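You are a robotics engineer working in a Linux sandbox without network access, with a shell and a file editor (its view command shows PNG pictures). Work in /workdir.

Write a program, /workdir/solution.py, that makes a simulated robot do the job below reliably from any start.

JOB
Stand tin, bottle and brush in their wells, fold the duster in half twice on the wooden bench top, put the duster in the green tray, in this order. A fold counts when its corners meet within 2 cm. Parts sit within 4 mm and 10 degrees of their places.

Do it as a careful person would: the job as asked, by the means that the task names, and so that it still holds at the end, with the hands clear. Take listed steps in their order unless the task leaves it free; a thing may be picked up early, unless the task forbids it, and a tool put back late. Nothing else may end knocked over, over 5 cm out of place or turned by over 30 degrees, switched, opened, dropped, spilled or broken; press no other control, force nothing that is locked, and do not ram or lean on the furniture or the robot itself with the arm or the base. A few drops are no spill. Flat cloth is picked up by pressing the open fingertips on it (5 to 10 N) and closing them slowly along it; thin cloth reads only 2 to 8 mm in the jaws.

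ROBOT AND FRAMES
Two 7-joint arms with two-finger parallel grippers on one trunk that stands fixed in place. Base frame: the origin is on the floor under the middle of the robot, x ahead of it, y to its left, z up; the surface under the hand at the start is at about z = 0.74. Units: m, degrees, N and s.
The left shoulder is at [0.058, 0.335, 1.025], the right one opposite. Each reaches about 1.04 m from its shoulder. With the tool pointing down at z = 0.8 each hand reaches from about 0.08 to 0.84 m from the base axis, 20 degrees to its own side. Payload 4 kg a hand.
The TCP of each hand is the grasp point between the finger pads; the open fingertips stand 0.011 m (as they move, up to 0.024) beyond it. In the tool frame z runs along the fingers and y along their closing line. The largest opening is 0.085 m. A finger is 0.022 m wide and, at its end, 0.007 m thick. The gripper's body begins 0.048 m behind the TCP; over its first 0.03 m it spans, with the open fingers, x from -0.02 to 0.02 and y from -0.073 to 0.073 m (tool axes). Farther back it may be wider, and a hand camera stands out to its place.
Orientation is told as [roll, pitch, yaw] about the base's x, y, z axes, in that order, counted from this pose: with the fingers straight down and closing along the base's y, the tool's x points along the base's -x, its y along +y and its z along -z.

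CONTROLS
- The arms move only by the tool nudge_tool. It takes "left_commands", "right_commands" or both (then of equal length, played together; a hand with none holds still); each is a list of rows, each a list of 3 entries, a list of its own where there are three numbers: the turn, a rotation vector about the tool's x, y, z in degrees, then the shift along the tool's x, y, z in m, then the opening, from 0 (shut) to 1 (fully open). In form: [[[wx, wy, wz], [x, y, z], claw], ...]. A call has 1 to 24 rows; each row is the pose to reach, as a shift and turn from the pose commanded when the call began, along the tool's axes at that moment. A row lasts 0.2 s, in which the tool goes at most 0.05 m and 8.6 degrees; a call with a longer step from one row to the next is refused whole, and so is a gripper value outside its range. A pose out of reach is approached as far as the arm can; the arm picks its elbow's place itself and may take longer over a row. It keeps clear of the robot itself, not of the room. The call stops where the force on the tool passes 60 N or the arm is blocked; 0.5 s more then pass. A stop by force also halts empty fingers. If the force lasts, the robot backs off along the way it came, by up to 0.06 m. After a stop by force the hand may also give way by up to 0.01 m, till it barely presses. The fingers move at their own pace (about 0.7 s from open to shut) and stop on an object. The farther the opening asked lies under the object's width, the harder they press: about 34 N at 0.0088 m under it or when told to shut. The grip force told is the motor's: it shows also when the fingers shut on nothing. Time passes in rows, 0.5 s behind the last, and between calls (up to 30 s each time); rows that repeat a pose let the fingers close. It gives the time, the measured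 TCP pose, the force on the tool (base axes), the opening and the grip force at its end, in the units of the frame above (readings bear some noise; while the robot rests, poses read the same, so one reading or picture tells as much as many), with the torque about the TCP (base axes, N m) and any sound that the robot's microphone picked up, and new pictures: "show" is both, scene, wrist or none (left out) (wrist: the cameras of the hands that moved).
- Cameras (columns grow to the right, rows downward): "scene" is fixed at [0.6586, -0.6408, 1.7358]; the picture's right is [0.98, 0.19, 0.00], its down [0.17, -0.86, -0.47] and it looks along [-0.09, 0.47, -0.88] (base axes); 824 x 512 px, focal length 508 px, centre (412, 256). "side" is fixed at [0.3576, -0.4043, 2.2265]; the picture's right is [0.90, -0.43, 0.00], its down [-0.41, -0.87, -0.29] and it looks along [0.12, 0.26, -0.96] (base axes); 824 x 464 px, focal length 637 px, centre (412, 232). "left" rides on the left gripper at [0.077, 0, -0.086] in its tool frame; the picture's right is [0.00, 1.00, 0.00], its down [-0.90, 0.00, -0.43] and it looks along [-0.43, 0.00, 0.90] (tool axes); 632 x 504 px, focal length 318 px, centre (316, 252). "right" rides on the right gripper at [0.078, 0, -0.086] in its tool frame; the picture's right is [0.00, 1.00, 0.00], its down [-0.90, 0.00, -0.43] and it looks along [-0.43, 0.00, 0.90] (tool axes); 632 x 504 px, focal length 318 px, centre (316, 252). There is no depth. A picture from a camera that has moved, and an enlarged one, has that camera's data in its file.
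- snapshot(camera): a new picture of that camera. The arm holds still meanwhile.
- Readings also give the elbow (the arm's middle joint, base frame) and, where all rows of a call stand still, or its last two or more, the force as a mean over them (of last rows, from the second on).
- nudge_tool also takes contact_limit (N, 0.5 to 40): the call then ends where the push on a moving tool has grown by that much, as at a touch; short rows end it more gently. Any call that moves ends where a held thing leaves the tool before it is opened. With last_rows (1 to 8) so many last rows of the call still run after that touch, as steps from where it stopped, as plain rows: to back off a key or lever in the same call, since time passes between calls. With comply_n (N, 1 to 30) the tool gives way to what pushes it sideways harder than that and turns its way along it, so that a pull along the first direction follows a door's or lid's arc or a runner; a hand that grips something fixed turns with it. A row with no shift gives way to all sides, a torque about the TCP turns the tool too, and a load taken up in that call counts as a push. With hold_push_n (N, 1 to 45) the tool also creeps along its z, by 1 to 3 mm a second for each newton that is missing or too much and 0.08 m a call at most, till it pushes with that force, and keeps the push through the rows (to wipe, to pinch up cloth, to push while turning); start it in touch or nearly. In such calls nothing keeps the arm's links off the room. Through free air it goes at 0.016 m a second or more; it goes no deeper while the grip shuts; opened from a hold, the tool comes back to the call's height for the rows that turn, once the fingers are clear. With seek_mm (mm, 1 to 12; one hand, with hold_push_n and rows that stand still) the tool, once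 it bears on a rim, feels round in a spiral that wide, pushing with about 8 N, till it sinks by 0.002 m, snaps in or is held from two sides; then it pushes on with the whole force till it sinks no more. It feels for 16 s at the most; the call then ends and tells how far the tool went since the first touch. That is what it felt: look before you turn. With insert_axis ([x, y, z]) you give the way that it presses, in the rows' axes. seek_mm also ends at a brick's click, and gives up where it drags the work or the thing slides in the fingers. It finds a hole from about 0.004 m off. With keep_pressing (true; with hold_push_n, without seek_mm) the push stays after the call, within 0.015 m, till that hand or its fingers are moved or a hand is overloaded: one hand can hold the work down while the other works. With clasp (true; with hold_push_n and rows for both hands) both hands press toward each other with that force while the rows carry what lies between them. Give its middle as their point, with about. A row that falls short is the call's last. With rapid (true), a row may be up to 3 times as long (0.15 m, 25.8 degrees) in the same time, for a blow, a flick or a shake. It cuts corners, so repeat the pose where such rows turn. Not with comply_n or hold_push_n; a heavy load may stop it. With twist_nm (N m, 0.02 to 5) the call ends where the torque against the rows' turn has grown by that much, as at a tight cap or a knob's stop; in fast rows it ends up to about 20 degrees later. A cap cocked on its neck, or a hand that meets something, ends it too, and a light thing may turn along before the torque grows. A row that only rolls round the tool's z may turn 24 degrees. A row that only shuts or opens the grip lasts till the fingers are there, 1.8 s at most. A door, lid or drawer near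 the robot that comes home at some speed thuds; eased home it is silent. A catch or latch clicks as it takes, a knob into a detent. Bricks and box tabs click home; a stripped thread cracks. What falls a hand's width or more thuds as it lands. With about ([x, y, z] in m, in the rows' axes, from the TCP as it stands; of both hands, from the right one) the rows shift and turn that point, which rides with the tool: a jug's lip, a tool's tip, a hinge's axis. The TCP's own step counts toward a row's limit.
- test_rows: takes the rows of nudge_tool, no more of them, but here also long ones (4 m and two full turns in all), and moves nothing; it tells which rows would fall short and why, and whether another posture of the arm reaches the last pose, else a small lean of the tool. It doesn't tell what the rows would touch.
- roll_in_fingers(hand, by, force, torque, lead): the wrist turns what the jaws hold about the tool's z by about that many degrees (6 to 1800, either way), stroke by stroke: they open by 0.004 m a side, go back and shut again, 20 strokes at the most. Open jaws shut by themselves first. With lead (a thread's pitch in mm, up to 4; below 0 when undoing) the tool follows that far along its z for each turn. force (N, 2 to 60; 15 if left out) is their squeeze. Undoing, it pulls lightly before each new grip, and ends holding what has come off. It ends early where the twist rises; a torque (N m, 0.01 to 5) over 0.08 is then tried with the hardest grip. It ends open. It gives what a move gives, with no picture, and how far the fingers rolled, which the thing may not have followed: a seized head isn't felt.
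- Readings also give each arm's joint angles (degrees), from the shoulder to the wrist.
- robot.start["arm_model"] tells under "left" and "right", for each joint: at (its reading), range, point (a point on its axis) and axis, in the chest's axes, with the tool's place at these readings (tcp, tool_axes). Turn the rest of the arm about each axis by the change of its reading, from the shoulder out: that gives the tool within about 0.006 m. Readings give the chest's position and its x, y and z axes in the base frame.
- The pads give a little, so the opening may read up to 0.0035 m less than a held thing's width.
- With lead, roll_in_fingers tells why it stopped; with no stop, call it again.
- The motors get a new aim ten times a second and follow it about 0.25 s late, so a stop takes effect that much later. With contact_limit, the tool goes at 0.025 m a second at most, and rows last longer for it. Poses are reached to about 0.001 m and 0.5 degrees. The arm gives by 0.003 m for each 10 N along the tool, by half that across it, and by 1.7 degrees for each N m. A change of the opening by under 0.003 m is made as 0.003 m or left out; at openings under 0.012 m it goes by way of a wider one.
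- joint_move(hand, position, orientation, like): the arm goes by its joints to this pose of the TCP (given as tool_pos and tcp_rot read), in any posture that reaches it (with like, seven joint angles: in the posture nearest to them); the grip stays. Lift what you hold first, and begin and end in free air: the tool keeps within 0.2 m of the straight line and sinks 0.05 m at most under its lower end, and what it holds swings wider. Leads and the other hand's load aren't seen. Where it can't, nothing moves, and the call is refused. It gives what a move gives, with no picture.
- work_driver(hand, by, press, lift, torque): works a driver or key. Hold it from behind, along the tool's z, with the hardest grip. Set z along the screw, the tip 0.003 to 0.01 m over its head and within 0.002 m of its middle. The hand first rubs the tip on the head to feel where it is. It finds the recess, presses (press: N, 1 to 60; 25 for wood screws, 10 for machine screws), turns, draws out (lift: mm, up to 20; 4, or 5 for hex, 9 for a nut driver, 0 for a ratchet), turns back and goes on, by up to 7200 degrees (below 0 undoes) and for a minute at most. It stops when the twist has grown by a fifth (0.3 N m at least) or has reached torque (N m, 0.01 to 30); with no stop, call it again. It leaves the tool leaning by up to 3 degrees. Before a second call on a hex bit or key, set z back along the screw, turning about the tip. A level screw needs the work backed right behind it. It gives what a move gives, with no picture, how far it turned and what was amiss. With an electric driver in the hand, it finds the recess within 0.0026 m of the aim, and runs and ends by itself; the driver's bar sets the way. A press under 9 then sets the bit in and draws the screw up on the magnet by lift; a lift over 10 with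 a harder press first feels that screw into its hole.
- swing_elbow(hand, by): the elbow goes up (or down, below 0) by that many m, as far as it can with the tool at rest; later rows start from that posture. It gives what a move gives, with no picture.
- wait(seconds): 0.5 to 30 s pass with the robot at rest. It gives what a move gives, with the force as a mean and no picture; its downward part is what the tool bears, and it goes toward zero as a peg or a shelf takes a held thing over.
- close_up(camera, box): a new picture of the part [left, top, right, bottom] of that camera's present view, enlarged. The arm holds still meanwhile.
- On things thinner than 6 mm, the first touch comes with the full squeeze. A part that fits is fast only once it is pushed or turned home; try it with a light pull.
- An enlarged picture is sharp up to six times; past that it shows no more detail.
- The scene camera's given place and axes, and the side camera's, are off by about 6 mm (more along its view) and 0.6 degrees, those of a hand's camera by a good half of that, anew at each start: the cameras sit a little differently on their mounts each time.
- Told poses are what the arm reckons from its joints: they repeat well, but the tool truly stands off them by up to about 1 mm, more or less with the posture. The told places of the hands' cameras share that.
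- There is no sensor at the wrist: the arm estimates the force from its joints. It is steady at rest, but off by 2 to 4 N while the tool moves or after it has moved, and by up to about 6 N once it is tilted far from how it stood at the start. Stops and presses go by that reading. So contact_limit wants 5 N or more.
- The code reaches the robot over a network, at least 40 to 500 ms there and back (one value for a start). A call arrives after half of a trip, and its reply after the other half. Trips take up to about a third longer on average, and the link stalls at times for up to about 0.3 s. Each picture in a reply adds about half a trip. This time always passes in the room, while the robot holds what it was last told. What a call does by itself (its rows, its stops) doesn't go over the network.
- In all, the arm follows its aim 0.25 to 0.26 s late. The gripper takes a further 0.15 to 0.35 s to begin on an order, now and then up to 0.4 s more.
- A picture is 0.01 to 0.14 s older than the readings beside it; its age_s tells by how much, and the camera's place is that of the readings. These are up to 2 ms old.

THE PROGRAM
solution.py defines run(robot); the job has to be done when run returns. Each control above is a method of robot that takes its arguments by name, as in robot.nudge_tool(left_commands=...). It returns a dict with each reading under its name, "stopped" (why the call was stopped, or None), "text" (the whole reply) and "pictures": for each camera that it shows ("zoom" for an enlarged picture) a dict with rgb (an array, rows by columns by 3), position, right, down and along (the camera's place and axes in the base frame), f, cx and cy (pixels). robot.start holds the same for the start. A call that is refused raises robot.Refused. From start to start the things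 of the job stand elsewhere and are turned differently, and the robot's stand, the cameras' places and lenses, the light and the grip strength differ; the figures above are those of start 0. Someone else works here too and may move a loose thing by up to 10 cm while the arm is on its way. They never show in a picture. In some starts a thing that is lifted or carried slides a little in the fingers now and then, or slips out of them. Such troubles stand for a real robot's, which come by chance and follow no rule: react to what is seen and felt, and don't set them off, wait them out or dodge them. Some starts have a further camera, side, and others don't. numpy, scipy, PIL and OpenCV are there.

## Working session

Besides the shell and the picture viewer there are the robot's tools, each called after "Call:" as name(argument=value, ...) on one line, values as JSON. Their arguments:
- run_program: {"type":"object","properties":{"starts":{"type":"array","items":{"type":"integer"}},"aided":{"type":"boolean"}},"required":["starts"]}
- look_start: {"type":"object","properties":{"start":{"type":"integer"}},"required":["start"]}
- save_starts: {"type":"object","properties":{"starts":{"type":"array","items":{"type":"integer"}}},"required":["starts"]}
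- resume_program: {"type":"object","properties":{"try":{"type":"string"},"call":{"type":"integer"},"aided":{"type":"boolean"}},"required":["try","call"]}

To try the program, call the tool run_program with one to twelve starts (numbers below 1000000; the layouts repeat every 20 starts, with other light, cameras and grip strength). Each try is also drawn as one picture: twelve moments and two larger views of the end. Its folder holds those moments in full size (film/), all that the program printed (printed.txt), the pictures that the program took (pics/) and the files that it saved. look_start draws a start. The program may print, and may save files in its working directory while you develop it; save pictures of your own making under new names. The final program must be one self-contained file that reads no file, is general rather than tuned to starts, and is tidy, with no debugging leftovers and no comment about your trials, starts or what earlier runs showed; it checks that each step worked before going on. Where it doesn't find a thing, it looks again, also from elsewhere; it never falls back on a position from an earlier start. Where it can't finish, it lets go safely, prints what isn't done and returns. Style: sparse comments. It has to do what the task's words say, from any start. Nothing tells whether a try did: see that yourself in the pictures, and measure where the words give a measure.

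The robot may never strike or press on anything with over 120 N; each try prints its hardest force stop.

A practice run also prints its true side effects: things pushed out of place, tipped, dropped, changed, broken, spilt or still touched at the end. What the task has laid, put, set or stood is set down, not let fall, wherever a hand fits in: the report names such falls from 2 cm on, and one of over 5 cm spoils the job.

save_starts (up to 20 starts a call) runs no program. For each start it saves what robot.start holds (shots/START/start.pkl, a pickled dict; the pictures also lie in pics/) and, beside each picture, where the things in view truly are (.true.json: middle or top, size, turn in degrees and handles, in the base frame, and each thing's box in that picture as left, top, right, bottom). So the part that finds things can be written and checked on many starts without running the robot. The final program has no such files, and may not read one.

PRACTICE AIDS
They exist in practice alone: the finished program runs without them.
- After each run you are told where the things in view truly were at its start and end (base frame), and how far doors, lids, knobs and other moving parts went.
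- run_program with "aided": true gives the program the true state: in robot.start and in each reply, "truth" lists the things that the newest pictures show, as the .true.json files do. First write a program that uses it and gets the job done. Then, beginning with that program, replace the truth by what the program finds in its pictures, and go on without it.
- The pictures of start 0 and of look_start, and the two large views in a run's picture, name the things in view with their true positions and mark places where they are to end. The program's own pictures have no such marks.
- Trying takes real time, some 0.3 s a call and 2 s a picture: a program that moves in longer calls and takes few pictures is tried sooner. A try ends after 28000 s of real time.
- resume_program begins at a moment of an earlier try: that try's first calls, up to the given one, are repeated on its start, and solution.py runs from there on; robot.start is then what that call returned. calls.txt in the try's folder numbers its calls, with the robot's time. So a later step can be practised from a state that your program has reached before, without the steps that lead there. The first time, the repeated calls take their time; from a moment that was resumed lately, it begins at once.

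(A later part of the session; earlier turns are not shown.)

Call:
run_program(starts=[245,246,248,250,253,258,249,247,256,251,254,183], aided=true)

```text
start 245: the program ran to its end; ended at 305 s after 134 calls; force stops 0; side effects: none; picture: runs/042_start245/film.png
truly, at the start (base frame, m): green tray middle [0.556, -0.173, 0.752], turned -87.0 degrees; polish tin middle [0.538, 0.388, 0.759], turned 87.0 degrees; oil bottle middle [0.658, 0.427, 0.789], turned 164.0 degrees; track brush middle [0.648, 0.346, 0.783], turned -78.0 degrees; duster middle [0.446, 0.209, 0.742], its own corners [[0.263, 0.336, 0.741], [0.317, 0.027, 0.741], [0.631, 0.085, 0.742], [0.577, 0.377, 0.741]], 98% lying open; wooden bench top top [0.461, 0.075, 0.74], turned 90.0 degrees; green tray top [0.554, -0.133, 0.744], turned -87.0 degrees; guide block middle [0.445, 0.555, 0.751], turned -90.0 degrees; guide block middle [0.515, 0.555, 0.751], turned -90.0 degrees; sash stile middle [0.515, 0.63, 0.8], turned -180.0 degrees; sash roller middle [0.42, 0.64, 0.758], turned -90.0 degrees; sash stile middle [0.515, 0.715, 0.8], turned -180.0 degrees; sash roller middle [0.42, 0.725, 0.758], turned -90.0 degrees; rivet carton middle [0.46, -0.41, 0.748], turned 0.0 degrees; dust seal middle [0.34, 0.725, 0.752], turned -90.0 degrees
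truly, at the end (base frame, m): green tray middle [0.554, -0.174, 0.752], turned -88.0 degrees; polish tin middle [0.495, -0.278, 0.762], turned 87.0 degrees; oil bottle middle [0.567, -0.275, 0.793], turned 164.0 degrees; track brush middle [0.628, -0.273, 0.787], turned 87.0 degrees; duster middle [0.549, -0.125, 0.747], its own corners [[0.467, -0.052, 0.749], [0.47, -0.057, 0.745], [0.471, -0.053, 0.746], [0.471, -0.051, 0.748]], 26% lying open; wooden bench top top [0.461, 0.075, 0.74], turned 90.0 degrees; green tray top [0.552, -0.134, 0.744], turned -88.0 degrees; guide block middle [0.445, 0.555, 0.751], turned -90.0 degrees; sash roller middle [0.42, 0.64, 0.758], turned -90.0 degrees; sash stile middle [0.515, 0.63, 0.8], turned -180.0 degrees; dust seal middle [0.34, 0.725, 0.752], turned -90.0 degrees; guide block middle [0.515, 0.555, 0.751], turned -90.0 degrees; sash roller middle [0.42, 0.725, 0.758], turned -90.0 degrees; sash stile middle [0.515, 0.715, 0.8], turned -180.0 degrees; rivet carton middle [0.46, -0.41, 0.748], turned 0.0 degrees; roller rail middle [0.305, 0.925, 0.762], turned -90.0 degrees
truly, parts that move: brown card box inner wall turns from 90 (shut) to 0 (open) degrees: -0 at the start, -0 to -0 on the way, -0 at the end

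start 246: the program ran to its end; ended at 177 s after 86 calls; force stops 0; side effects: none; picture: runs/042_start246/film.png
truly, at the start (base frame, m): green tray middle [0.604, -0.266, 0.752], turned 81.0 degrees; polish tin middle [0.722, 0.236, 0.758], turned 105.0 degrees; oil bottle middle [0.44, 0.272, 0.789], turned -83.0 degrees; track brush middle [0.608, 0.289, 0.783], turned 14.0 degrees; duster middle [0.54, 0.06, 0.742], its own corners [[0.365, 0.199, 0.741], [0.398, -0.111, 0.741], [0.715, -0.076, 0.742], [0.679, 0.22, 0.741]], 98% lying open; wooden bench top top [0.562, -0.025, 0.74], turned 90.0 degrees; green tray top [0.598, -0.306, 0.744], turned 81.0 degrees; guide block middle [0.545, 0.455, 0.751], turned -90.0 degrees; guide block middle [0.615, 0.455, 0.751], turned -90.0 degrees; sash stile middle [0.615, 0.53, 0.8], turned -180.0 degrees; sash roller middle [0.52, 0.54, 0.758], turned -90.0 degrees; rivet carton middle [0.56, -0.51, 0.748], turned 0.0 degrees
truly, at the end (base frame, m): green tray middle [0.602, -0.268, 0.752], turned 81.0 degrees; polish tin middle [0.681, -0.178, 0.762], turned 108.0 degrees; oil bottle middle [0.61, -0.166, 0.793], turned -104.0 degrees; track brush middle [0.551, -0.156, 0.787], turned 13.0 degrees; duster middle [0.558, 0.158, 0.748], its own corners [[0.48, 0.242, 0.742], [0.52, 0.23, 0.741], [0.52, 0.237, 0.743], [0.483, 0.236, 0.741]], 24% lying open; wooden bench top top [0.562, -0.025, 0.74], turned 90.0 degrees; green tray top [0.596, -0.308, 0.744], turned 81.0 degrees; roller carton middle [0.425, -0.51, 0.75], turned 0.0 degrees; brown card box right front ear middle [0.402, -0.681, 0.741], turned to -0.0 degrees (shut 90.0, open 0.0); brown card box inner wall middle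 [0.515, -0.621, 0.741], turned to -0.0 degrees (shut 90.0, open 0.0); brown card box wall top middle [0.515, -0.65, 0.741], turned to -0.0 degrees (shut 90.0, open 0.0); rivet carton middle [0.56, -0.51, 0.748], turned 0.0 degrees; brown card box front wall middle [0.515, -0.68, 0.741], turned to -0.0 degrees (shut 90.0, open 0.0); brown card box right side middle [0.402, -0.798, 0.741], turned to 0.0 degrees (shut 90.0, open 0.0); brown card box middle [0.515, -0.798, 0.741], turned -180.0 degrees
truly, parts that move: brown card box right front ear turns from 90 (shut) to 0 (open) degrees: -0 at the start, -0 to -0 on the way, -0 at the end; brown card box inner wall turns from 90 (shut) to 0 (open) degrees: -0 at the start, -0 to -0 on the way, -0 at the end; brown card box wall top turns from 90 (shut) to 0 (open) degrees: -0 at the start, -0 to -0 on the way, -0 at the end; brown card box front wall turns from 90 (shut) to 0 (open) degrees: -0 at the start, -0 to -0 on the way, -0 at the end; brown card box right side turns from 90 (shut) to 0 (open) degrees: 0 at the start, 0 to 0 on the way, 0 at the end

start 248: the program ran to its end; ended at 166 s after 90 calls; force stops 0; side effects: none; picture: runs/042_start248/film.png
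truly, at the start (base frame, m): green tray middle [0.442, -0.254, 0.752], turned 33.0 degrees; polish tin middle [0.623, 0.298, 0.758], turned -136.0 degrees; oil bottle middle [0.293, 0.291, 0.789], turned 13.0 degrees; track brush middle [0.432, 0.289, 0.783], turned -174.0 degrees; duster middle [0.44, 0.11, 0.742], its own corners [[0.265, 0.249, 0.741], [0.298, -0.061, 0.741], [0.615, -0.026, 0.742], [0.579, 0.27, 0.741]], 98% lying open; wooden bench top top [0.461, 0.025, 0.74], turned 90.0 degrees; green tray top [0.408, -0.276, 0.744], turned 33.0 degrees; guide block middle [0.445, 0.505, 0.751], turned -90.0 degrees; guide block middle [0.515, 0.505, 0.751], turned -90.0 degrees; sash stile middle [0.515, 0.58, 0.8], turned -180.0 degrees
truly, at the end (base frame, m): green tray middle [0.444, -0.25, 0.752], turned 33.0 degrees; polish tin middle [0.562, -0.246, 0.762], turned -137.0 degrees; oil bottle middle [0.524, -0.186, 0.793], turned 22.0 degrees; track brush middle [0.491, -0.137, 0.787], turned -121.0 degrees; duster middle [0.415, 0.126, 0.745], its own corners [[0.374, 0.251, 0.743], [0.416, 0.196, 0.741], [0.415, 0.199, 0.742], [0.384, 0.25, 0.741]], 31% lying open; wooden bench top top [0.461, 0.025, 0.74], turned 90.0 degrees; green tray top [0.41, -0.272, 0.744], turned 33.0 degrees; roller carton middle [0.325, -0.46, 0.75], turned 0.0 degrees; brown card box right front ear middle [0.302, -0.631, 0.741], turned to -0.0 degrees (shut 90.0, open 0.0); brown card box inner wall middle [0.415, -0.571, 0.741], turned to -0.0 degrees (shut 90.0, open 0.0); brown card box wall top middle [0.415, -0.6, 0.741], turned to -0.0 degrees (shut 90.0, open 0.0); brown card box front wall middle [0.415, -0.63, 0.741], turned to -0.0 degrees (shut 90.0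, open 0.0); rivet carton middle [0.46, -0.46, 0.748], turned 0.0 degrees; brown card box right side middle [0.302, -0.748, 0.741], turned to 0.0 degrees (shut 90.0, open 0.0); brown card box left front ear middle [0.528, -0.631, 0.741], turned to -0.0 degrees (shut 90.0, open 0.0); brown card box middle [0.415, -0.748, 0.741], turned -180.0 degrees
truly, parts that move: brown card box right front ear turns from 90 (shut) to 0 (open) degrees: -0 at the start, -0 to -0 on the way, -0 at the end; brown card box inner wall turns from 90 (shut) to 0 (open) degrees: -0 at the start, -0 to -0 on the way, -0 at the end; brown card box wall top turns from 90 (shut) to 0 (open) degrees: -0 at the start, -0 to -0 on the way, -0 at the end; brown card box front wall turns from 90 (shut) to 0 (open) degrees: -0 at the start, -0 to -0 on the way, -0 at the end; brown card box right side turns from 90 (shut) to 0 (open) degrees: 0 at the start, 0 to 0 on the way, 0 at the end; brown card box left front ear turns from 90 (shut) to 0 (open) degrees: -0 at the start, -0 to -0 on the way, -0 at the end

start 250: the program ran to its end; ended at 233 s after 123 calls; force stops 0; side effects: none; picture: runs/042_start250/film.png
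truly, at the start (base frame, m): green tray middle [0.505, -0.244, 0.752], turned -115.0 degrees; polish tin middle [0.597, 0.314, 0.758], turned -12.0 degrees; oil bottle middle [0.414, 0.282, 0.789], turned 178.0 degrees; track brush middle [0.536, 0.379, 0.783], turned -32.0 degrees; duster middle [0.49, 0.11, 0.742], its own corners [[0.315, 0.249, 0.741], [0.348, -0.061, 0.741], [0.665, -0.026, 0.742], [0.63, 0.269, 0.741]], 98% lying open; wooden bench top top [0.511, 0.025, 0.74], turned 90.0 degrees; green tray top [0.522, -0.208, 0.744], turned -115.0 degrees; rivet carton middle [0.51, -0.46, 0.748], turned 0.0 degrees; guide block middle [0.495, 0.505, 0.751], turned -90.0 degrees; guide block middle [0.565, 0.505, 0.751], turned -90.0 degrees; roller carton middle [0.375, -0.46, 0.75], turned 0.0 degrees; sash stile middle [0.565, 0.58, 0.8], turned -180.0 degrees
truly, at the end (base frame, m): green tray middle [0.502, -0.244, 0.752], turned -116.0 degrees; polish tin middle [0.401, -0.309, 0.762], turned 1.0 degrees; oil bottle middle [0.466, -0.34, 0.793], turned 146.0 degrees; track brush middle [0.52, -0.366, 0.787], turned -43.0 degrees; duster middle [0.515, -0.207, 0.747], its own corners [[0.412, -0.239, 0.75], [0.417, -0.242, 0.745], [0.414, -0.239, 0.747], [0.414, -0.234, 0.748]], 26% lying open; wooden bench top top [0.511, 0.025, 0.74], turned 90.0 degrees; green tray top [0.52, -0.208, 0.744], turned -116.0 degrees; dust seal middle [0.39, 0.675, 0.752], turned -90.0 degrees; sash roller middle [0.47, 0.59, 0.758], turned -90.0 degrees; guide block middle [0.495, 0.505, 0.751], turned -90.0 degrees; sash roller middle [0.47, 0.675, 0.758], turned -90.0 degrees; sash stile middle [0.565, 0.58, 0.8], turned -180.0 degrees; sash stile middle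 [0.565, 0.665, 0.8], turned -180.0 degrees; guide block middle [0.565, 0.505, 0.751], turned -90.0 degrees; rivet carton middle [0.51, -0.46, 0.748], turned 0.0 degrees; roller carton middle [0.375, -0.46, 0.75], turned 0.0 degrees
truly, parts that move: brown card box inner wall turns from 90 (shut) to 0 (open) degrees: -0 at the start, -0 to -0 on the way, -0 at the end; brown card box wall top turns from 90 (shut) to 0 (open) degrees: -0 at the start, -0 to -0 on the way, -0 at the end; brown card box right front ear turns from 90 (shut) to 0 (open) degrees: -0 at the start, -0 to -0 on the way, -0 at the end; brown card box front wall turns from 90 (shut) to 0 (open) degrees: -0 at the start, -0 to -0 on the way, -0 at the end; brown card box right side turns from 90 (shut) to 0 (open) degrees: 0 at the start, 0 to 0 on the way, 0 at the end; brown card box left front ear turns from 90 (shut) to 0 (open) degrees: -0 at the start, -0 to -0 on the way, -0 at the end

start 253: the program ran to its end; ended at 199 s after 86 calls; force stops 0; side effects: none; picture: runs/042_start253/film.png
truly, at the start (base frame, m): green tray middle [0.567, -0.299, 0.752], turned 78.0 degrees; polish tin middle [0.674, 0.293, 0.758], turned 12.0 degrees; oil bottle middle [0.547, 0.247, 0.79], turned -115.0 degrees; track brush middle [0.611, 0.325, 0.783], turned -131.0 degrees; duster middle [0.528, 0.087, 0.742], its own corners [[0.355, 0.224, 0.741], [0.388, -0.082, 0.741], [0.701, -0.049, 0.742], [0.669, 0.243, 0.741]], 96% lying open; wooden bench top top [0.562, -0.025, 0.74], turned 90.0 degrees; green tray top [0.559, -0.338, 0.744], turned 78.0 degrees; guide block middle [0.545, 0.455, 0.751], turned -90.0 degrees; guide block middle [0.615, 0.455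, 0.751], turned -90.0 degrees; sash stile middle [0.615, 0.53, 0.8], turned -180.0 degrees; sash roller middle [0.52, 0.54, 0.758], turned -90.0 degrees; rivet carton middle [0.56, -0.51, 0.748], turned 0.0 degrees; roller carton middle [0.425, -0.51, 0.75], turned 0.0 degrees
truly, at the end (base frame, m): green tray middle [0.567, -0.3, 0.752], turned 79.0 degrees; polish tin middle [0.649, -0.213, 0.762], turned -87.0 degrees; oil bottle middle [0.577, -0.198, 0.793], turned -131.0 degrees; track brush middle [0.518, -0.187, 0.787], turned -129.0 degrees; duster middle [0.494, 0.059, 0.744], its own corners [[0.412, 0.203, 0.743], [0.435, -0.087, 0.743], [0.437, -0.087, 0.741], [0.414, 0.198, 0.741]], 45% lying open; wooden bench top top [0.562, -0.025, 0.74], turned 90.0 degrees; green tray top [0.559, -0.339, 0.744], turned 79.0 degrees; roller carton middle [0.425, -0.51, 0.75], turned 0.0 degrees; brown card box right front ear middle [0.402, -0.681, 0.741], turned to -0.0 degrees (shut 90.0, open 0.0); brown card box inner wall middle [0.515, -0.621, 0.741], turned to -0.0 degrees (shut 90.0, open 0.0); brown card box wall top middle [0.515, -0.65, 0.741], turned to -0.0 degrees (shut 90.0, open 0.0); rivet carton middle [0.56, -0.51, 0.748], turned 0.0 degrees; brown card box front wall middle [0.515, -0.68, 0.741], turned to -0.0 degrees (shut 90.0, open 0.0); brown card box right side middle [0.402, -0.798, 0.741], turned to 0.0 degrees (shut 90.0, open 0.0); brown card box middle [0.515, -0.798, 0.741], turned -180.0 degrees; brown card box left front ear middle [0.628, -0.681, 0.741], turned to -0.0 degrees (shut 90.0, open 0.0)
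truly, parts that move: brown card box right front ear turns from 90 (shut) to 0 (open) degrees: -0 at the start, -0 to -0 on the way, -0 at the end; brown card box inner wall turns from 90 (shut) to 0 (open) degrees: -0 at the start, -0 to -0 on the way, -0 at the end; brown card box wall top turns from 90 (shut) to 0 (open) degrees: -0 at the start, -0 to -0 on the way, -0 at the end; brown card box front wall turns from 90 (shut) to 0 (open) degrees: -0 at the start, -0 to -0 on the way, -0 at the end; brown card box right side turns from 90 (shut) to 0 (open) degrees: 0 at the start, 0 to 0 on the way, 0 at the end; brown card box left front ear turns from 90 (shut) to 0 (open) degrees: -0 at the start, -0 to -0 on the way, -0 at the end

start 258: the program ran to its end; ended at 215 s after 106 calls; force stops 0; side effects: none; picture: runs/042_start258/film.png
truly, at the start (base frame, m): green tray middle [0.589, -0.331, 0.752], turned 150.0 degrees; polish tin middle [0.755, 0.189, 0.758], turned -116.0 degrees; oil bottle middle [0.536, 0.246, 0.789], turned -117.0 degrees; track brush middle [0.731, 0.027, 0.783], turned -98.0 degrees; duster middle [0.54, 0.01, 0.742], its own corners [[0.365, 0.149, 0.741], [0.398, -0.161, 0.741], [0.715, -0.126, 0.742], [0.68, 0.169, 0.741]], 98% lying open; wooden bench top top [0.561, -0.075, 0.74], turned 90.0 degrees; green tray top [0.624, -0.351, 0.744], turned 150.0 degrees; guide block middle [0.545, 0.405, 0.751], turned -90.0 degrees; guide block middle [0.615, 0.405, 0.751], turned -90.0 degrees; roller carton middle [0.425, -0.56, 0.75], turned 0.0 degrees; rivet carton middle [0.56, -0.56, 0.748], turned 0.0 degrees
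truly, at the end (base frame, m): green tray middle [0.589, -0.331, 0.752], turned 150.0 degrees; polish tin middle [0.531, -0.225, 0.762], turned -82.0 degrees; oil bottle middle [0.495, -0.288, 0.793], turned -122.0 degrees; track brush middle [0.465, -0.34, 0.787], turned -78.0 degrees; duster middle [0.618, -0.345, 0.747], its own corners [[0.585, -0.243, 0.75], [0.591, -0.244, 0.745], [0.591, -0.241, 0.747], [0.593, -0.243, 0.749]], 27% lying open; wooden bench top top [0.561, -0.075, 0.74], turned 90.0 degrees; green tray top [0.624, -0.35, 0.744], turned 150.0 degrees; dust seal middle [0.44, 0.575, 0.752], turned -90.0 degrees; sash roller middle [0.52, 0.575, 0.758], turned -90.0 degrees; sash roller middle [0.52, 0.49, 0.758], turned -90.0 degrees; sash stile middle [0.615, 0.48, 0.8], turned -180.0 degrees; guide block middle [0.545, 0.405, 0.751], turned -90.0 degrees; rivet carton middle [0.56, -0.56, 0.748], turned 0.0 degrees; guide block middle [0.615, 0.405, 0.751], turned -90.0 degrees; roller carton middle [0.425, -0.56, 0.75], turned 0.0 degrees
truly, parts that move: brown card box inner wall turns from 90 (shut) to 0 (open) degrees: -0 at the start, -0 to -0 on the way, -0 at the end; brown card box right front ear turns from 90 (shut) to 0 (open) degrees: -0 at the start, -0 to -0 on the way, -0 at the end; brown card box wall top turns from 90 (shut) to 0 (open) degrees: -0 at the start, -0 to -0 on the way, -0 at the end; brown card box front wall turns from 90 (shut) to 0 (open) degrees: -0 at the start, -0 to -0 on the way, -0 at the end; brown card box right side turns from 90 (shut) to 0 (open) degrees: 0 at the start, 0 to 0 on the way, 0 at the end; brown card box left front ear turns from 90 (shut) to 0 (open) degrees: -0 at the start, -0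 to -0 on the way, -0 at the end

start 249: the program ran to its end; ended at 195 s after 102 calls; force stops 0; side effects: none; picture: runs/042_start249/film.png
truly, at the start (base frame, m): green tray middle [0.503, -0.374, 0.752], turned 17.0 degrees; polish tin middle [0.578, 0.279, 0.758], turned -29.0 degrees; oil bottle middle [0.584, 0.155, 0.789], turned -88.0 degrees; track brush middle [0.673, 0.169, 0.783], turned -168.0 degrees; duster middle [0.49, -0.04, 0.742], its own corners [[0.315, 0.099, 0.741], [0.348, -0.211, 0.741], [0.665, -0.176, 0.742], [0.629, 0.12, 0.741]], 98% lying open; wooden bench top top [0.512, -0.125, 0.74], turned 90.0 degrees; green tray top [0.465, -0.386, 0.744], turned 17.0 degrees; guide block middle [0.495, 0.355, 0.751], turned -90.0 degrees; guide block middle [0.565, 0.355, 0.751], turned -90.0 degrees; sash stile middle [0.565, 0.43, 0.8], turned -180.0 degrees; sash roller middle [0.47, 0.44, 0.758], turned -90.0 degrees
truly, at the end (base frame, m): green tray middle [0.503, -0.374, 0.752], turned 18.0 degrees; polish tin middle [0.618, -0.402, 0.762], turned -20.0 degrees; oil bottle middle [0.596, -0.334, 0.793], turned -81.0 degrees; track brush middle [0.578, -0.277, 0.787], turned 88.0 degrees; duster middle [0.46, -0.382, 0.747], its own corners [[0.363, -0.331, 0.75], [0.367, -0.334, 0.745], [0.368, -0.327, 0.746], [0.37, -0.327, 0.749]], 27% lying open; wooden bench top top [0.512, -0.125, 0.74], turned 90.0 degrees; green tray top [0.465, -0.386, 0.744], turned 18.0 degrees; dust seal middle [0.39, 0.525, 0.752], turned -90.0 degrees; sash roller middle [0.47, 0.525, 0.758], turned -90.0 degrees; roller rail middle [0.355, 0.725, 0.762], turned -90.0 degrees; sash roller middle [0.47, 0.44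, 0.758], turned -90.0 degrees; sash stile middle [0.565, 0.515, 0.8], turned -180.0 degrees; sash stile middle [0.565, 0.43, 0.8], turned -180.0 degrees; guide block middle [0.495, 0.355, 0.751], turned -90.0 degrees; guide block middle [0.565, 0.355, 0.751], turned -90.0 degrees; roller carton middle [0.375, -0.61, 0.75], turned 0.0 degrees
truly, parts that move: brown card box inner wall turns from 90 (shut) to 0 (open) degrees: -0 at the start, -0 to -0 on the way, -0 at the end; brown card box right front ear turns from 90 (shut) to 0 (open) degrees: -0 at the start, -0 to -0 on the way, -0 at the end; brown card box wall top turns from 90 (shut) to 0 (open) degrees: -0 at the start, -0 to -0 on the way, -0 at the end; brown card box front wall turns from 90 (shut) to 0 (open) degrees: -0 at the start, -0 to -0 on the way, -0 at the end

start 247: the program ran to its end; ended at 270 s after 130 calls; force stops 0; side effects: none; picture: runs/042_start247/film.png
truly, at the start (base frame, m): green tray middle [0.504, -0.207, 0.752], turned 28.0 degrees; polish tin middle [0.669, 0.391, 0.758], turned -16.0 degrees; oil bottle middle [0.511, 0.345, 0.789], turned 26.0 degrees; track brush middle [0.587, 0.393, 0.783], turned -108.0 degrees; duster middle [0.49, 0.16, 0.742], its own corners [[0.315, 0.299, 0.741], [0.348, -0.011, 0.741], [0.665, 0.024, 0.742], [0.629, 0.32, 0.741]], 98% lying open; wooden bench top top [0.511, 0.075, 0.74], turned 90.0 degrees; green tray top [0.469, -0.226, 0.744], turned 28.0 degrees; guide block middle [0.495, 0.555, 0.751], turned -90.0 degrees; guide block middle [0.565, 0.555, 0.751], turned -90.0 degrees; sash stile middle [0.565, 0.63, 0.8], turned -180.0 degrees
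truly, at the end (base frame, m): green tray middle [0.504, -0.207, 0.752], turned 28.0 degrees; polish tin middle [0.623, -0.213, 0.762], turned -15.0 degrees; oil bottle middle [0.59, -0.15, 0.793], turned 29.0 degrees; track brush middle [0.56, -0.096, 0.787], turned 158.0 degrees; duster middle [0.466, -0.225, 0.747], its own corners [[0.364, -0.19, 0.749], [0.367, -0.191, 0.745], [0.366, -0.187, 0.747], [0.37, -0.184, 0.749]], 26% lying open; wooden bench top top [0.511, 0.075, 0.74], turned 90.0 degrees; green tray top [0.469, -0.226, 0.744], turned 28.0 degrees; sash roller middle [0.47, 0.64, 0.758], turned -90.0 degrees; guide block middle [0.495, 0.555, 0.751], turned -90.0 degrees; sash stile middle [0.565, 0.63, 0.8], turned -180.0 degrees; sash roller middle [0.47, 0.725, 0.758], turned -90.0 degrees; guide block middle [0.565, 0.555, 0.751], turned -90.0 degrees; sash stile middle [0.565, 0.715, 0.8], turned -180.0 degrees; roller carton middle [0.375, -0.41, 0.75], turned 0.0 degrees; rivet carton middle [0.51, -0.41, 0.748], turned 0.0 degrees; roller rail middle [0.355, 0.925, 0.762], turned -90.0 degrees
truly, parts that move: brown card box right front ear turns from 90 (shut) to 0 (open) degrees: -0 at the start, -0 to -0 on the way, -0 at the end; brown card box wall top turns from 90 (shut) to 0 (open) degrees: -0 at the start, -0 to -0 on the way, -0 at the end; brown card box inner wall turns from 90 (shut) to 0 (open) degrees: -0 at the start, -0 to -0 on the way, -0 at the end; brown card box front wall turns from 90 (shut) to 0 (open) degrees: -0 at the start, -0 to -0 on the way, -0 at the end; brown card box right side turns from 90 (shut) to 0 (open) degrees: 0 at the start, 0 to 0 on the way, 0 at the end; brown card box left front ear turns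 from 90 (shut) to 0 (open) degrees: -0 at the start, -0 to -0 on the way, -0 at the end

start 256: the program ran to its end; ended at 250 s after 127 calls; force stops 0; side effects: none; picture: runs/042_start256/film.png
truly, at the start (base frame, m): green tray middle [0.56, -0.395, 0.752], turned -7.0 degrees; polish tin middle [0.482, 0.17, 0.758], turned 33.0 degrees; oil bottle middle [0.736, -0.04, 0.789], turned -109.0 degrees; track brush middle [0.69, 0.156, 0.783], turned -106.0 degrees; duster middle [0.515, -0.06, 0.742], its own corners [[0.331, 0.067, 0.741], [0.386, -0.241, 0.741], [0.699, -0.183, 0.742], [0.643, 0.11, 0.741]], 98% lying open; wooden bench top top [0.562, -0.125, 0.74], turned 90.0 degrees; green tray top [0.521, -0.39, 0.744], turned -7.0 degrees; guide block middle [0.545, 0.355, 0.751], turned -90.0 degrees; guide block middle [0.615, 0.355, 0.751], turned -90.0 degrees; roller carton middle [0.425, -0.61, 0.75], turned 0.0 degrees
truly, at the end (base frame, m): green tray middle [0.56, -0.393, 0.752], turned -6.0 degrees; polish tin middle [0.654, -0.465, 0.762], turned 31.0 degrees; oil bottle middle [0.663, -0.394, 0.793], turned -108.0 degrees; track brush middle [0.669, -0.334, 0.787], turned 166.0 degrees; duster middle [0.517, -0.384, 0.747], its own corners [[0.45, -0.299, 0.75], [0.454, -0.302, 0.745], [0.454, -0.297, 0.747], [0.457, -0.297, 0.749]], 27% lying open; wooden bench top top [0.562, -0.125, 0.74], turned 90.0 degrees; green tray top [0.521, -0.388, 0.744], turned -6.0 degrees; dust seal middle [0.44, 0.525, 0.752], turned -90.0 degrees; sash roller middle [0.52, 0.525, 0.758], turned -90.0 degrees; sash roller middle [0.52, 0.44, 0.758], turned -90.0 degrees; sash stile middle [0.615, 0.515, 0.8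], turned -180.0 degrees; sash stile middle [0.615, 0.43, 0.8], turned -180.0 degrees; guide block middle [0.545, 0.355, 0.751], turned -90.0 degrees; roller carton middle [0.425, -0.61, 0.75], turned 0.0 degrees; rivet carton middle [0.56, -0.61, 0.748], turned 0.0 degrees; guide block middle [0.615, 0.355, 0.751], turned -90.0 degrees
truly, parts that move: brown card box inner wall turns from 90 (shut) to 0 (open) degrees: -0 at the start, -0 to -0 on the way, -0 at the end; brown card box left front ear turns from 90 (shut) to 0 (open) degrees: -0 at the start, -0 to -0 on the way, -0 at the end; brown card box wall top turns from 90 (shut) to 0 (open) degrees: -0 at the start, -0 to -0 on the way, -0 at the end; brown card box front wall turns from 90 (shut) to 0 (open) degrees: -0 at the start, -0 to -0 on the way, -0 at the end

start 251: the program ran to its end; ended at 208 s after 107 calls; force stops 0; side effects: none; picture: runs/042_start251/film.png
truly, at the start (base frame, m): green tray middle [0.592, -0.261, 0.752], turned -25.0 degrees; polish tin middle [0.736, 0.301, 0.758], turned -75.0 degrees; oil bottle middle [0.498, 0.342, 0.789], turned 33.0 degrees; track brush middle [0.659, 0.369, 0.783], turned -75.0 degrees; duster middle [0.54, 0.11, 0.742], its own corners [[0.365, 0.249, 0.741], [0.398, -0.061, 0.741], [0.715, -0.026, 0.742], [0.68, 0.269, 0.741]], 98% lying open; wooden bench top top [0.561, 0.025, 0.74], turned 90.0 degrees; green tray top [0.556, -0.244, 0.744], turned -25.0 degrees; dust seal middle [0.44, 0.675, 0.752], turned -90.0 degrees; sash roller middle [0.52, 0.675, 0.758], turned -90.0 degrees; sash roller middle [0.52, 0.59, 0.758], turned -90.0 degrees; roller rail middle [0.405, 0.875, 0.762], turned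 -90.0 degrees; sash stile middle [0.615, 0.665, 0.8], turned -180.0 degrees; sash stile middle [0.615, 0.58, 0.8], turned -180.0 degrees; guide block middle [0.545, 0.505, 0.751], turned -90.0 degrees; guide block middle [0.615, 0.505, 0.751], turned -90.0 degrees; rivet carton middle [0.56, -0.46, 0.748], turned 0.0 degrees
truly, at the end (base frame, m): green tray middle [0.591, -0.264, 0.752], turned -26.0 degrees; polish tin middle [0.657, -0.364, 0.762], turned -91.0 degrees; oil bottle middle [0.687, -0.298, 0.793], turned 29.0 degrees; track brush middle [0.714, -0.245, 0.787], turned 163.0 degrees; duster middle [0.553, -0.237, 0.748], its own corners [[0.515, -0.135, 0.75], [0.521, -0.137, 0.745], [0.523, -0.134, 0.747], [0.526, -0.136, 0.749]], 27% lying open; wooden bench top top [0.561, 0.025, 0.74], turned 90.0 degrees; green tray top [0.555, -0.246, 0.744], turned -26.0 degrees; dust seal middle [0.44, 0.675, 0.752], turned -90.0 degrees; sash roller middle [0.52, 0.59, 0.758], turned -90.0 degrees; guide block middle [0.545, 0.505, 0.751], turned -90.0 degrees; sash roller middle [0.52, 0.675, 0.758], turned -90.0 degrees; sash stile middle [0.615, 0.58, 0.8], turned -180.0 degrees; sash stile middle [0.615, 0.665, 0.8], turned -180.0 degrees; guide block middle [0.615, 0.505, 0.751], turned -90.0 degrees; rivet carton middle [0.56, -0.46, 0.748], turned 0.0 degrees; roller carton middle [0.425, -0.46, 0.75], turned 0.0 degrees
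truly, parts that move: brown card box inner wall turns from 90 (shut) to 0 (open) degrees: -0 at the start, -0 to -0 on the way, -0 at the end; brown card box wall top turns from 90 (shut) to 0 (open) degrees: -0 at the start, -0 to -0 on the way, -0 at the end; brown card box left front ear turns from 90 (shut) to 0 (open) degrees: -0 at the start, -0 to -0 on the way, -0 at the end; brown card box front wall turns from 90 (shut) to 0 (open) degrees: -0 at the start, -0 to -0 on the way, -0 at the end; brown card box right front ear turns from 90 (shut) to 0 (open) degrees: -0 at the start, -0 to -0 on the way, -0 at the end; brown card box right side turns from 90 (shut) to 0 (open) degrees: 0 at the start, 0 to 0 on the way, 0 at the end

start 254: the program ran to its end; ended at 209 s after 105 calls; force stops 0; side effects: none; picture: runs/042_start254/film.png
truly, at the start (base frame, m): green tray middle [0.497, -0.319, 0.752], turned 3.0 degrees; polish tin middle [0.57, 0.221, 0.758], turned 159.0 degrees; oil bottle middle [0.461, 0.24, 0.789], turned 170.0 degrees; track brush middle [0.637, 0.117, 0.783], turned 143.0 degrees; duster middle [0.42, 0.019, 0.742], its own corners [[0.246, 0.159, 0.741], [0.277, -0.152, 0.741], [0.594, -0.118, 0.742], [0.56, 0.178, 0.741]], 98% lying open; wooden bench top top [0.462, -0.075, 0.74], turned 90.0 degrees; green tray top [0.457, -0.321, 0.744], turned 3.0 degrees; guide block middle [0.445, 0.405, 0.751], turned -90.0 degrees; guide block middle [0.515, 0.405, 0.751], turned -90.0 degrees; sash stile middle [0.515, 0.48, 0.8], turned -180.0 degrees
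truly, at the end (base frame, m): green tray middle [0.498, -0.319, 0.752], turned 3.0 degrees; polish tin middle [0.605, -0.374, 0.762], turned 168.0 degrees; oil bottle middle [0.6, -0.302, 0.793], turned 168.0 degrees; track brush middle [0.596, -0.243, 0.787], turned 54.0 degrees; duster middle [0.457, -0.318, 0.747], its own corners [[0.378, -0.244, 0.75], [0.38, -0.249, 0.745], [0.382, -0.242, 0.746], [0.385, -0.242, 0.749]], 26% lying open; wooden bench top top [0.462, -0.075, 0.74], turned 90.0 degrees; green tray top [0.458, -0.321, 0.744], turned 3.0 degrees; dust seal middle [0.34, 0.575, 0.752], turned -90.0 degrees; sash roller middle [0.42, 0.575, 0.758], turned -90.0 degrees; sash roller middle [0.42, 0.49, 0.758], turned -90.0 degrees; sash stile middle [0.515, 0.565, 0.8], turned -180.0 degrees; sash stile middle [0.515, 0.48, 0.8], turned -180.0 degrees; guide block middle [0.445, 0.405, 0.751], turned -90.0 degrees; guide block middle [0.515, 0.405, 0.751], turned -90.0 degrees; rivet carton middle [0.46, -0.56, 0.748], turned 0.0 degrees; roller carton middle [0.325, -0.56, 0.75], turned 0.0 degrees
truly, parts that move: brown card box inner wall turns from 90 (shut) to 0 (open) degrees: -0 at the start, -0 to -0 on the way, -0 at the end; brown card box wall top turns from 90 (shut) to 0 (open) degrees: -0 at the start, -0 to -0 on the way, -0 at the end; brown card box right front ear turns from 90 (shut) to 0 (open) degrees: -0 at the start, -0 to -0 on the way, -0 at the end; brown card box front wall turns from 90 (shut) to 0 (open) degrees: -0 at the start, -0 to -0 on the way, -0 at the end; brown card box left front ear turns from 90 (shut) to 0 (open) degrees: -0 at the start, -0 to -0 on the way, -0 at the end; brown card box right side turns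 from 90 (shut) to 0 (open) degrees: 0 at the start, 0 to 0 on the way, 0 at the end

start 183: the program ran to its end; ended at 276 s after 115 calls; force stops 0; side effects: none; picture: runs/042_start183/film.png
truly, at the start (base frame, m): green tray middle [0.577, -0.295, 0.752], turned -12.0 degrees; polish tin middle [0.646, 0.282, 0.758], turned -115.0 degrees; oil bottle middle [0.731, 0.179, 0.789], turned 66.0 degrees; track brush middle [0.555, 0.29, 0.783], turned -34.0 degrees; duster middle [0.511, 0.077, 0.742], its own corners [[0.344, 0.225, 0.741], [0.361, -0.087, 0.741], [0.679, -0.068, 0.742], [0.659, 0.23, 0.741]], 98% lying open; wooden bench top top [0.561, -0.025, 0.74], turned 90.0 degrees; green tray top [0.538, -0.286, 0.744], turned -12.0 degrees; guide block middle [0.545, 0.455, 0.751], turned -90.0 degrees; rivet carton middle [0.56, -0.51, 0.748], turned 0.0 degrees; roller carton middle [0.425, -0.51, 0.75], turned 0.0 degrees; guide block middle [0.615, 0.455, 0.751], turned -90.0 degrees; sash stile middle [0.615, 0.53, 0.8], turned -180.0 degrees; sash roller middle [0.52, 0.54, 0.758], turned -90.0 degrees
truly, at the end (base frame, m): green tray middle [0.578, -0.296, 0.752], turned -12.0 degrees; polish tin middle [0.666, -0.378, 0.762], turned -167.0 degrees; oil bottle middle [0.68, -0.308, 0.793], turned 70.0 degrees; track brush middle [0.693, -0.249, 0.787], turned -146.0 degrees; duster middle [0.537, -0.285, 0.748], its own corners [[0.475, -0.196, 0.75], [0.487, -0.198, 0.745], [0.485, -0.192, 0.747], [0.486, -0.192, 0.749]], 27% lying open; wooden bench top top [0.561, -0.025, 0.74], turned 90.0 degrees; green tray top [0.539, -0.288, 0.744], turned -12.0 degrees; sash roller middle [0.52, 0.54, 0.758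], turned -90.0 degrees; guide block middle [0.545, 0.455, 0.751], turned -90.0 degrees; sash stile middle [0.615, 0.53, 0.8], turned -180.0 degrees; guide block middle [0.615, 0.455, 0.751], turned -90.0 degrees; roller carton middle [0.425, -0.51, 0.75], turned 0.0 degrees; rivet carton middle [0.56, -0.51, 0.748], turned 0.0 degrees
truly, parts that move: brown card box inner wall turns from 90 (shut) to 0 (open) degrees: -0 at the start, -0 to -0 on the way, -0 at the end; brown card box left front ear turns from 90 (shut) to 0 (open) degrees: -0 at the start, -0 to -0 on the way, -0 at the end; brown card box wall top turns from 90 (shut) to 0 (open) degrees: -0 at the start, -0 to -0 on the way, -0 at the end; brown card box front wall turns from 90 (shut) to 0 (open) degrees: -0 at the start, -0 to -0 on the way, -0 at the end; brown card box right front ear turns from 90 (shut) to 0 (open) degrees: -0 at the start, -0 to -0 on the way, -0 at the end
```

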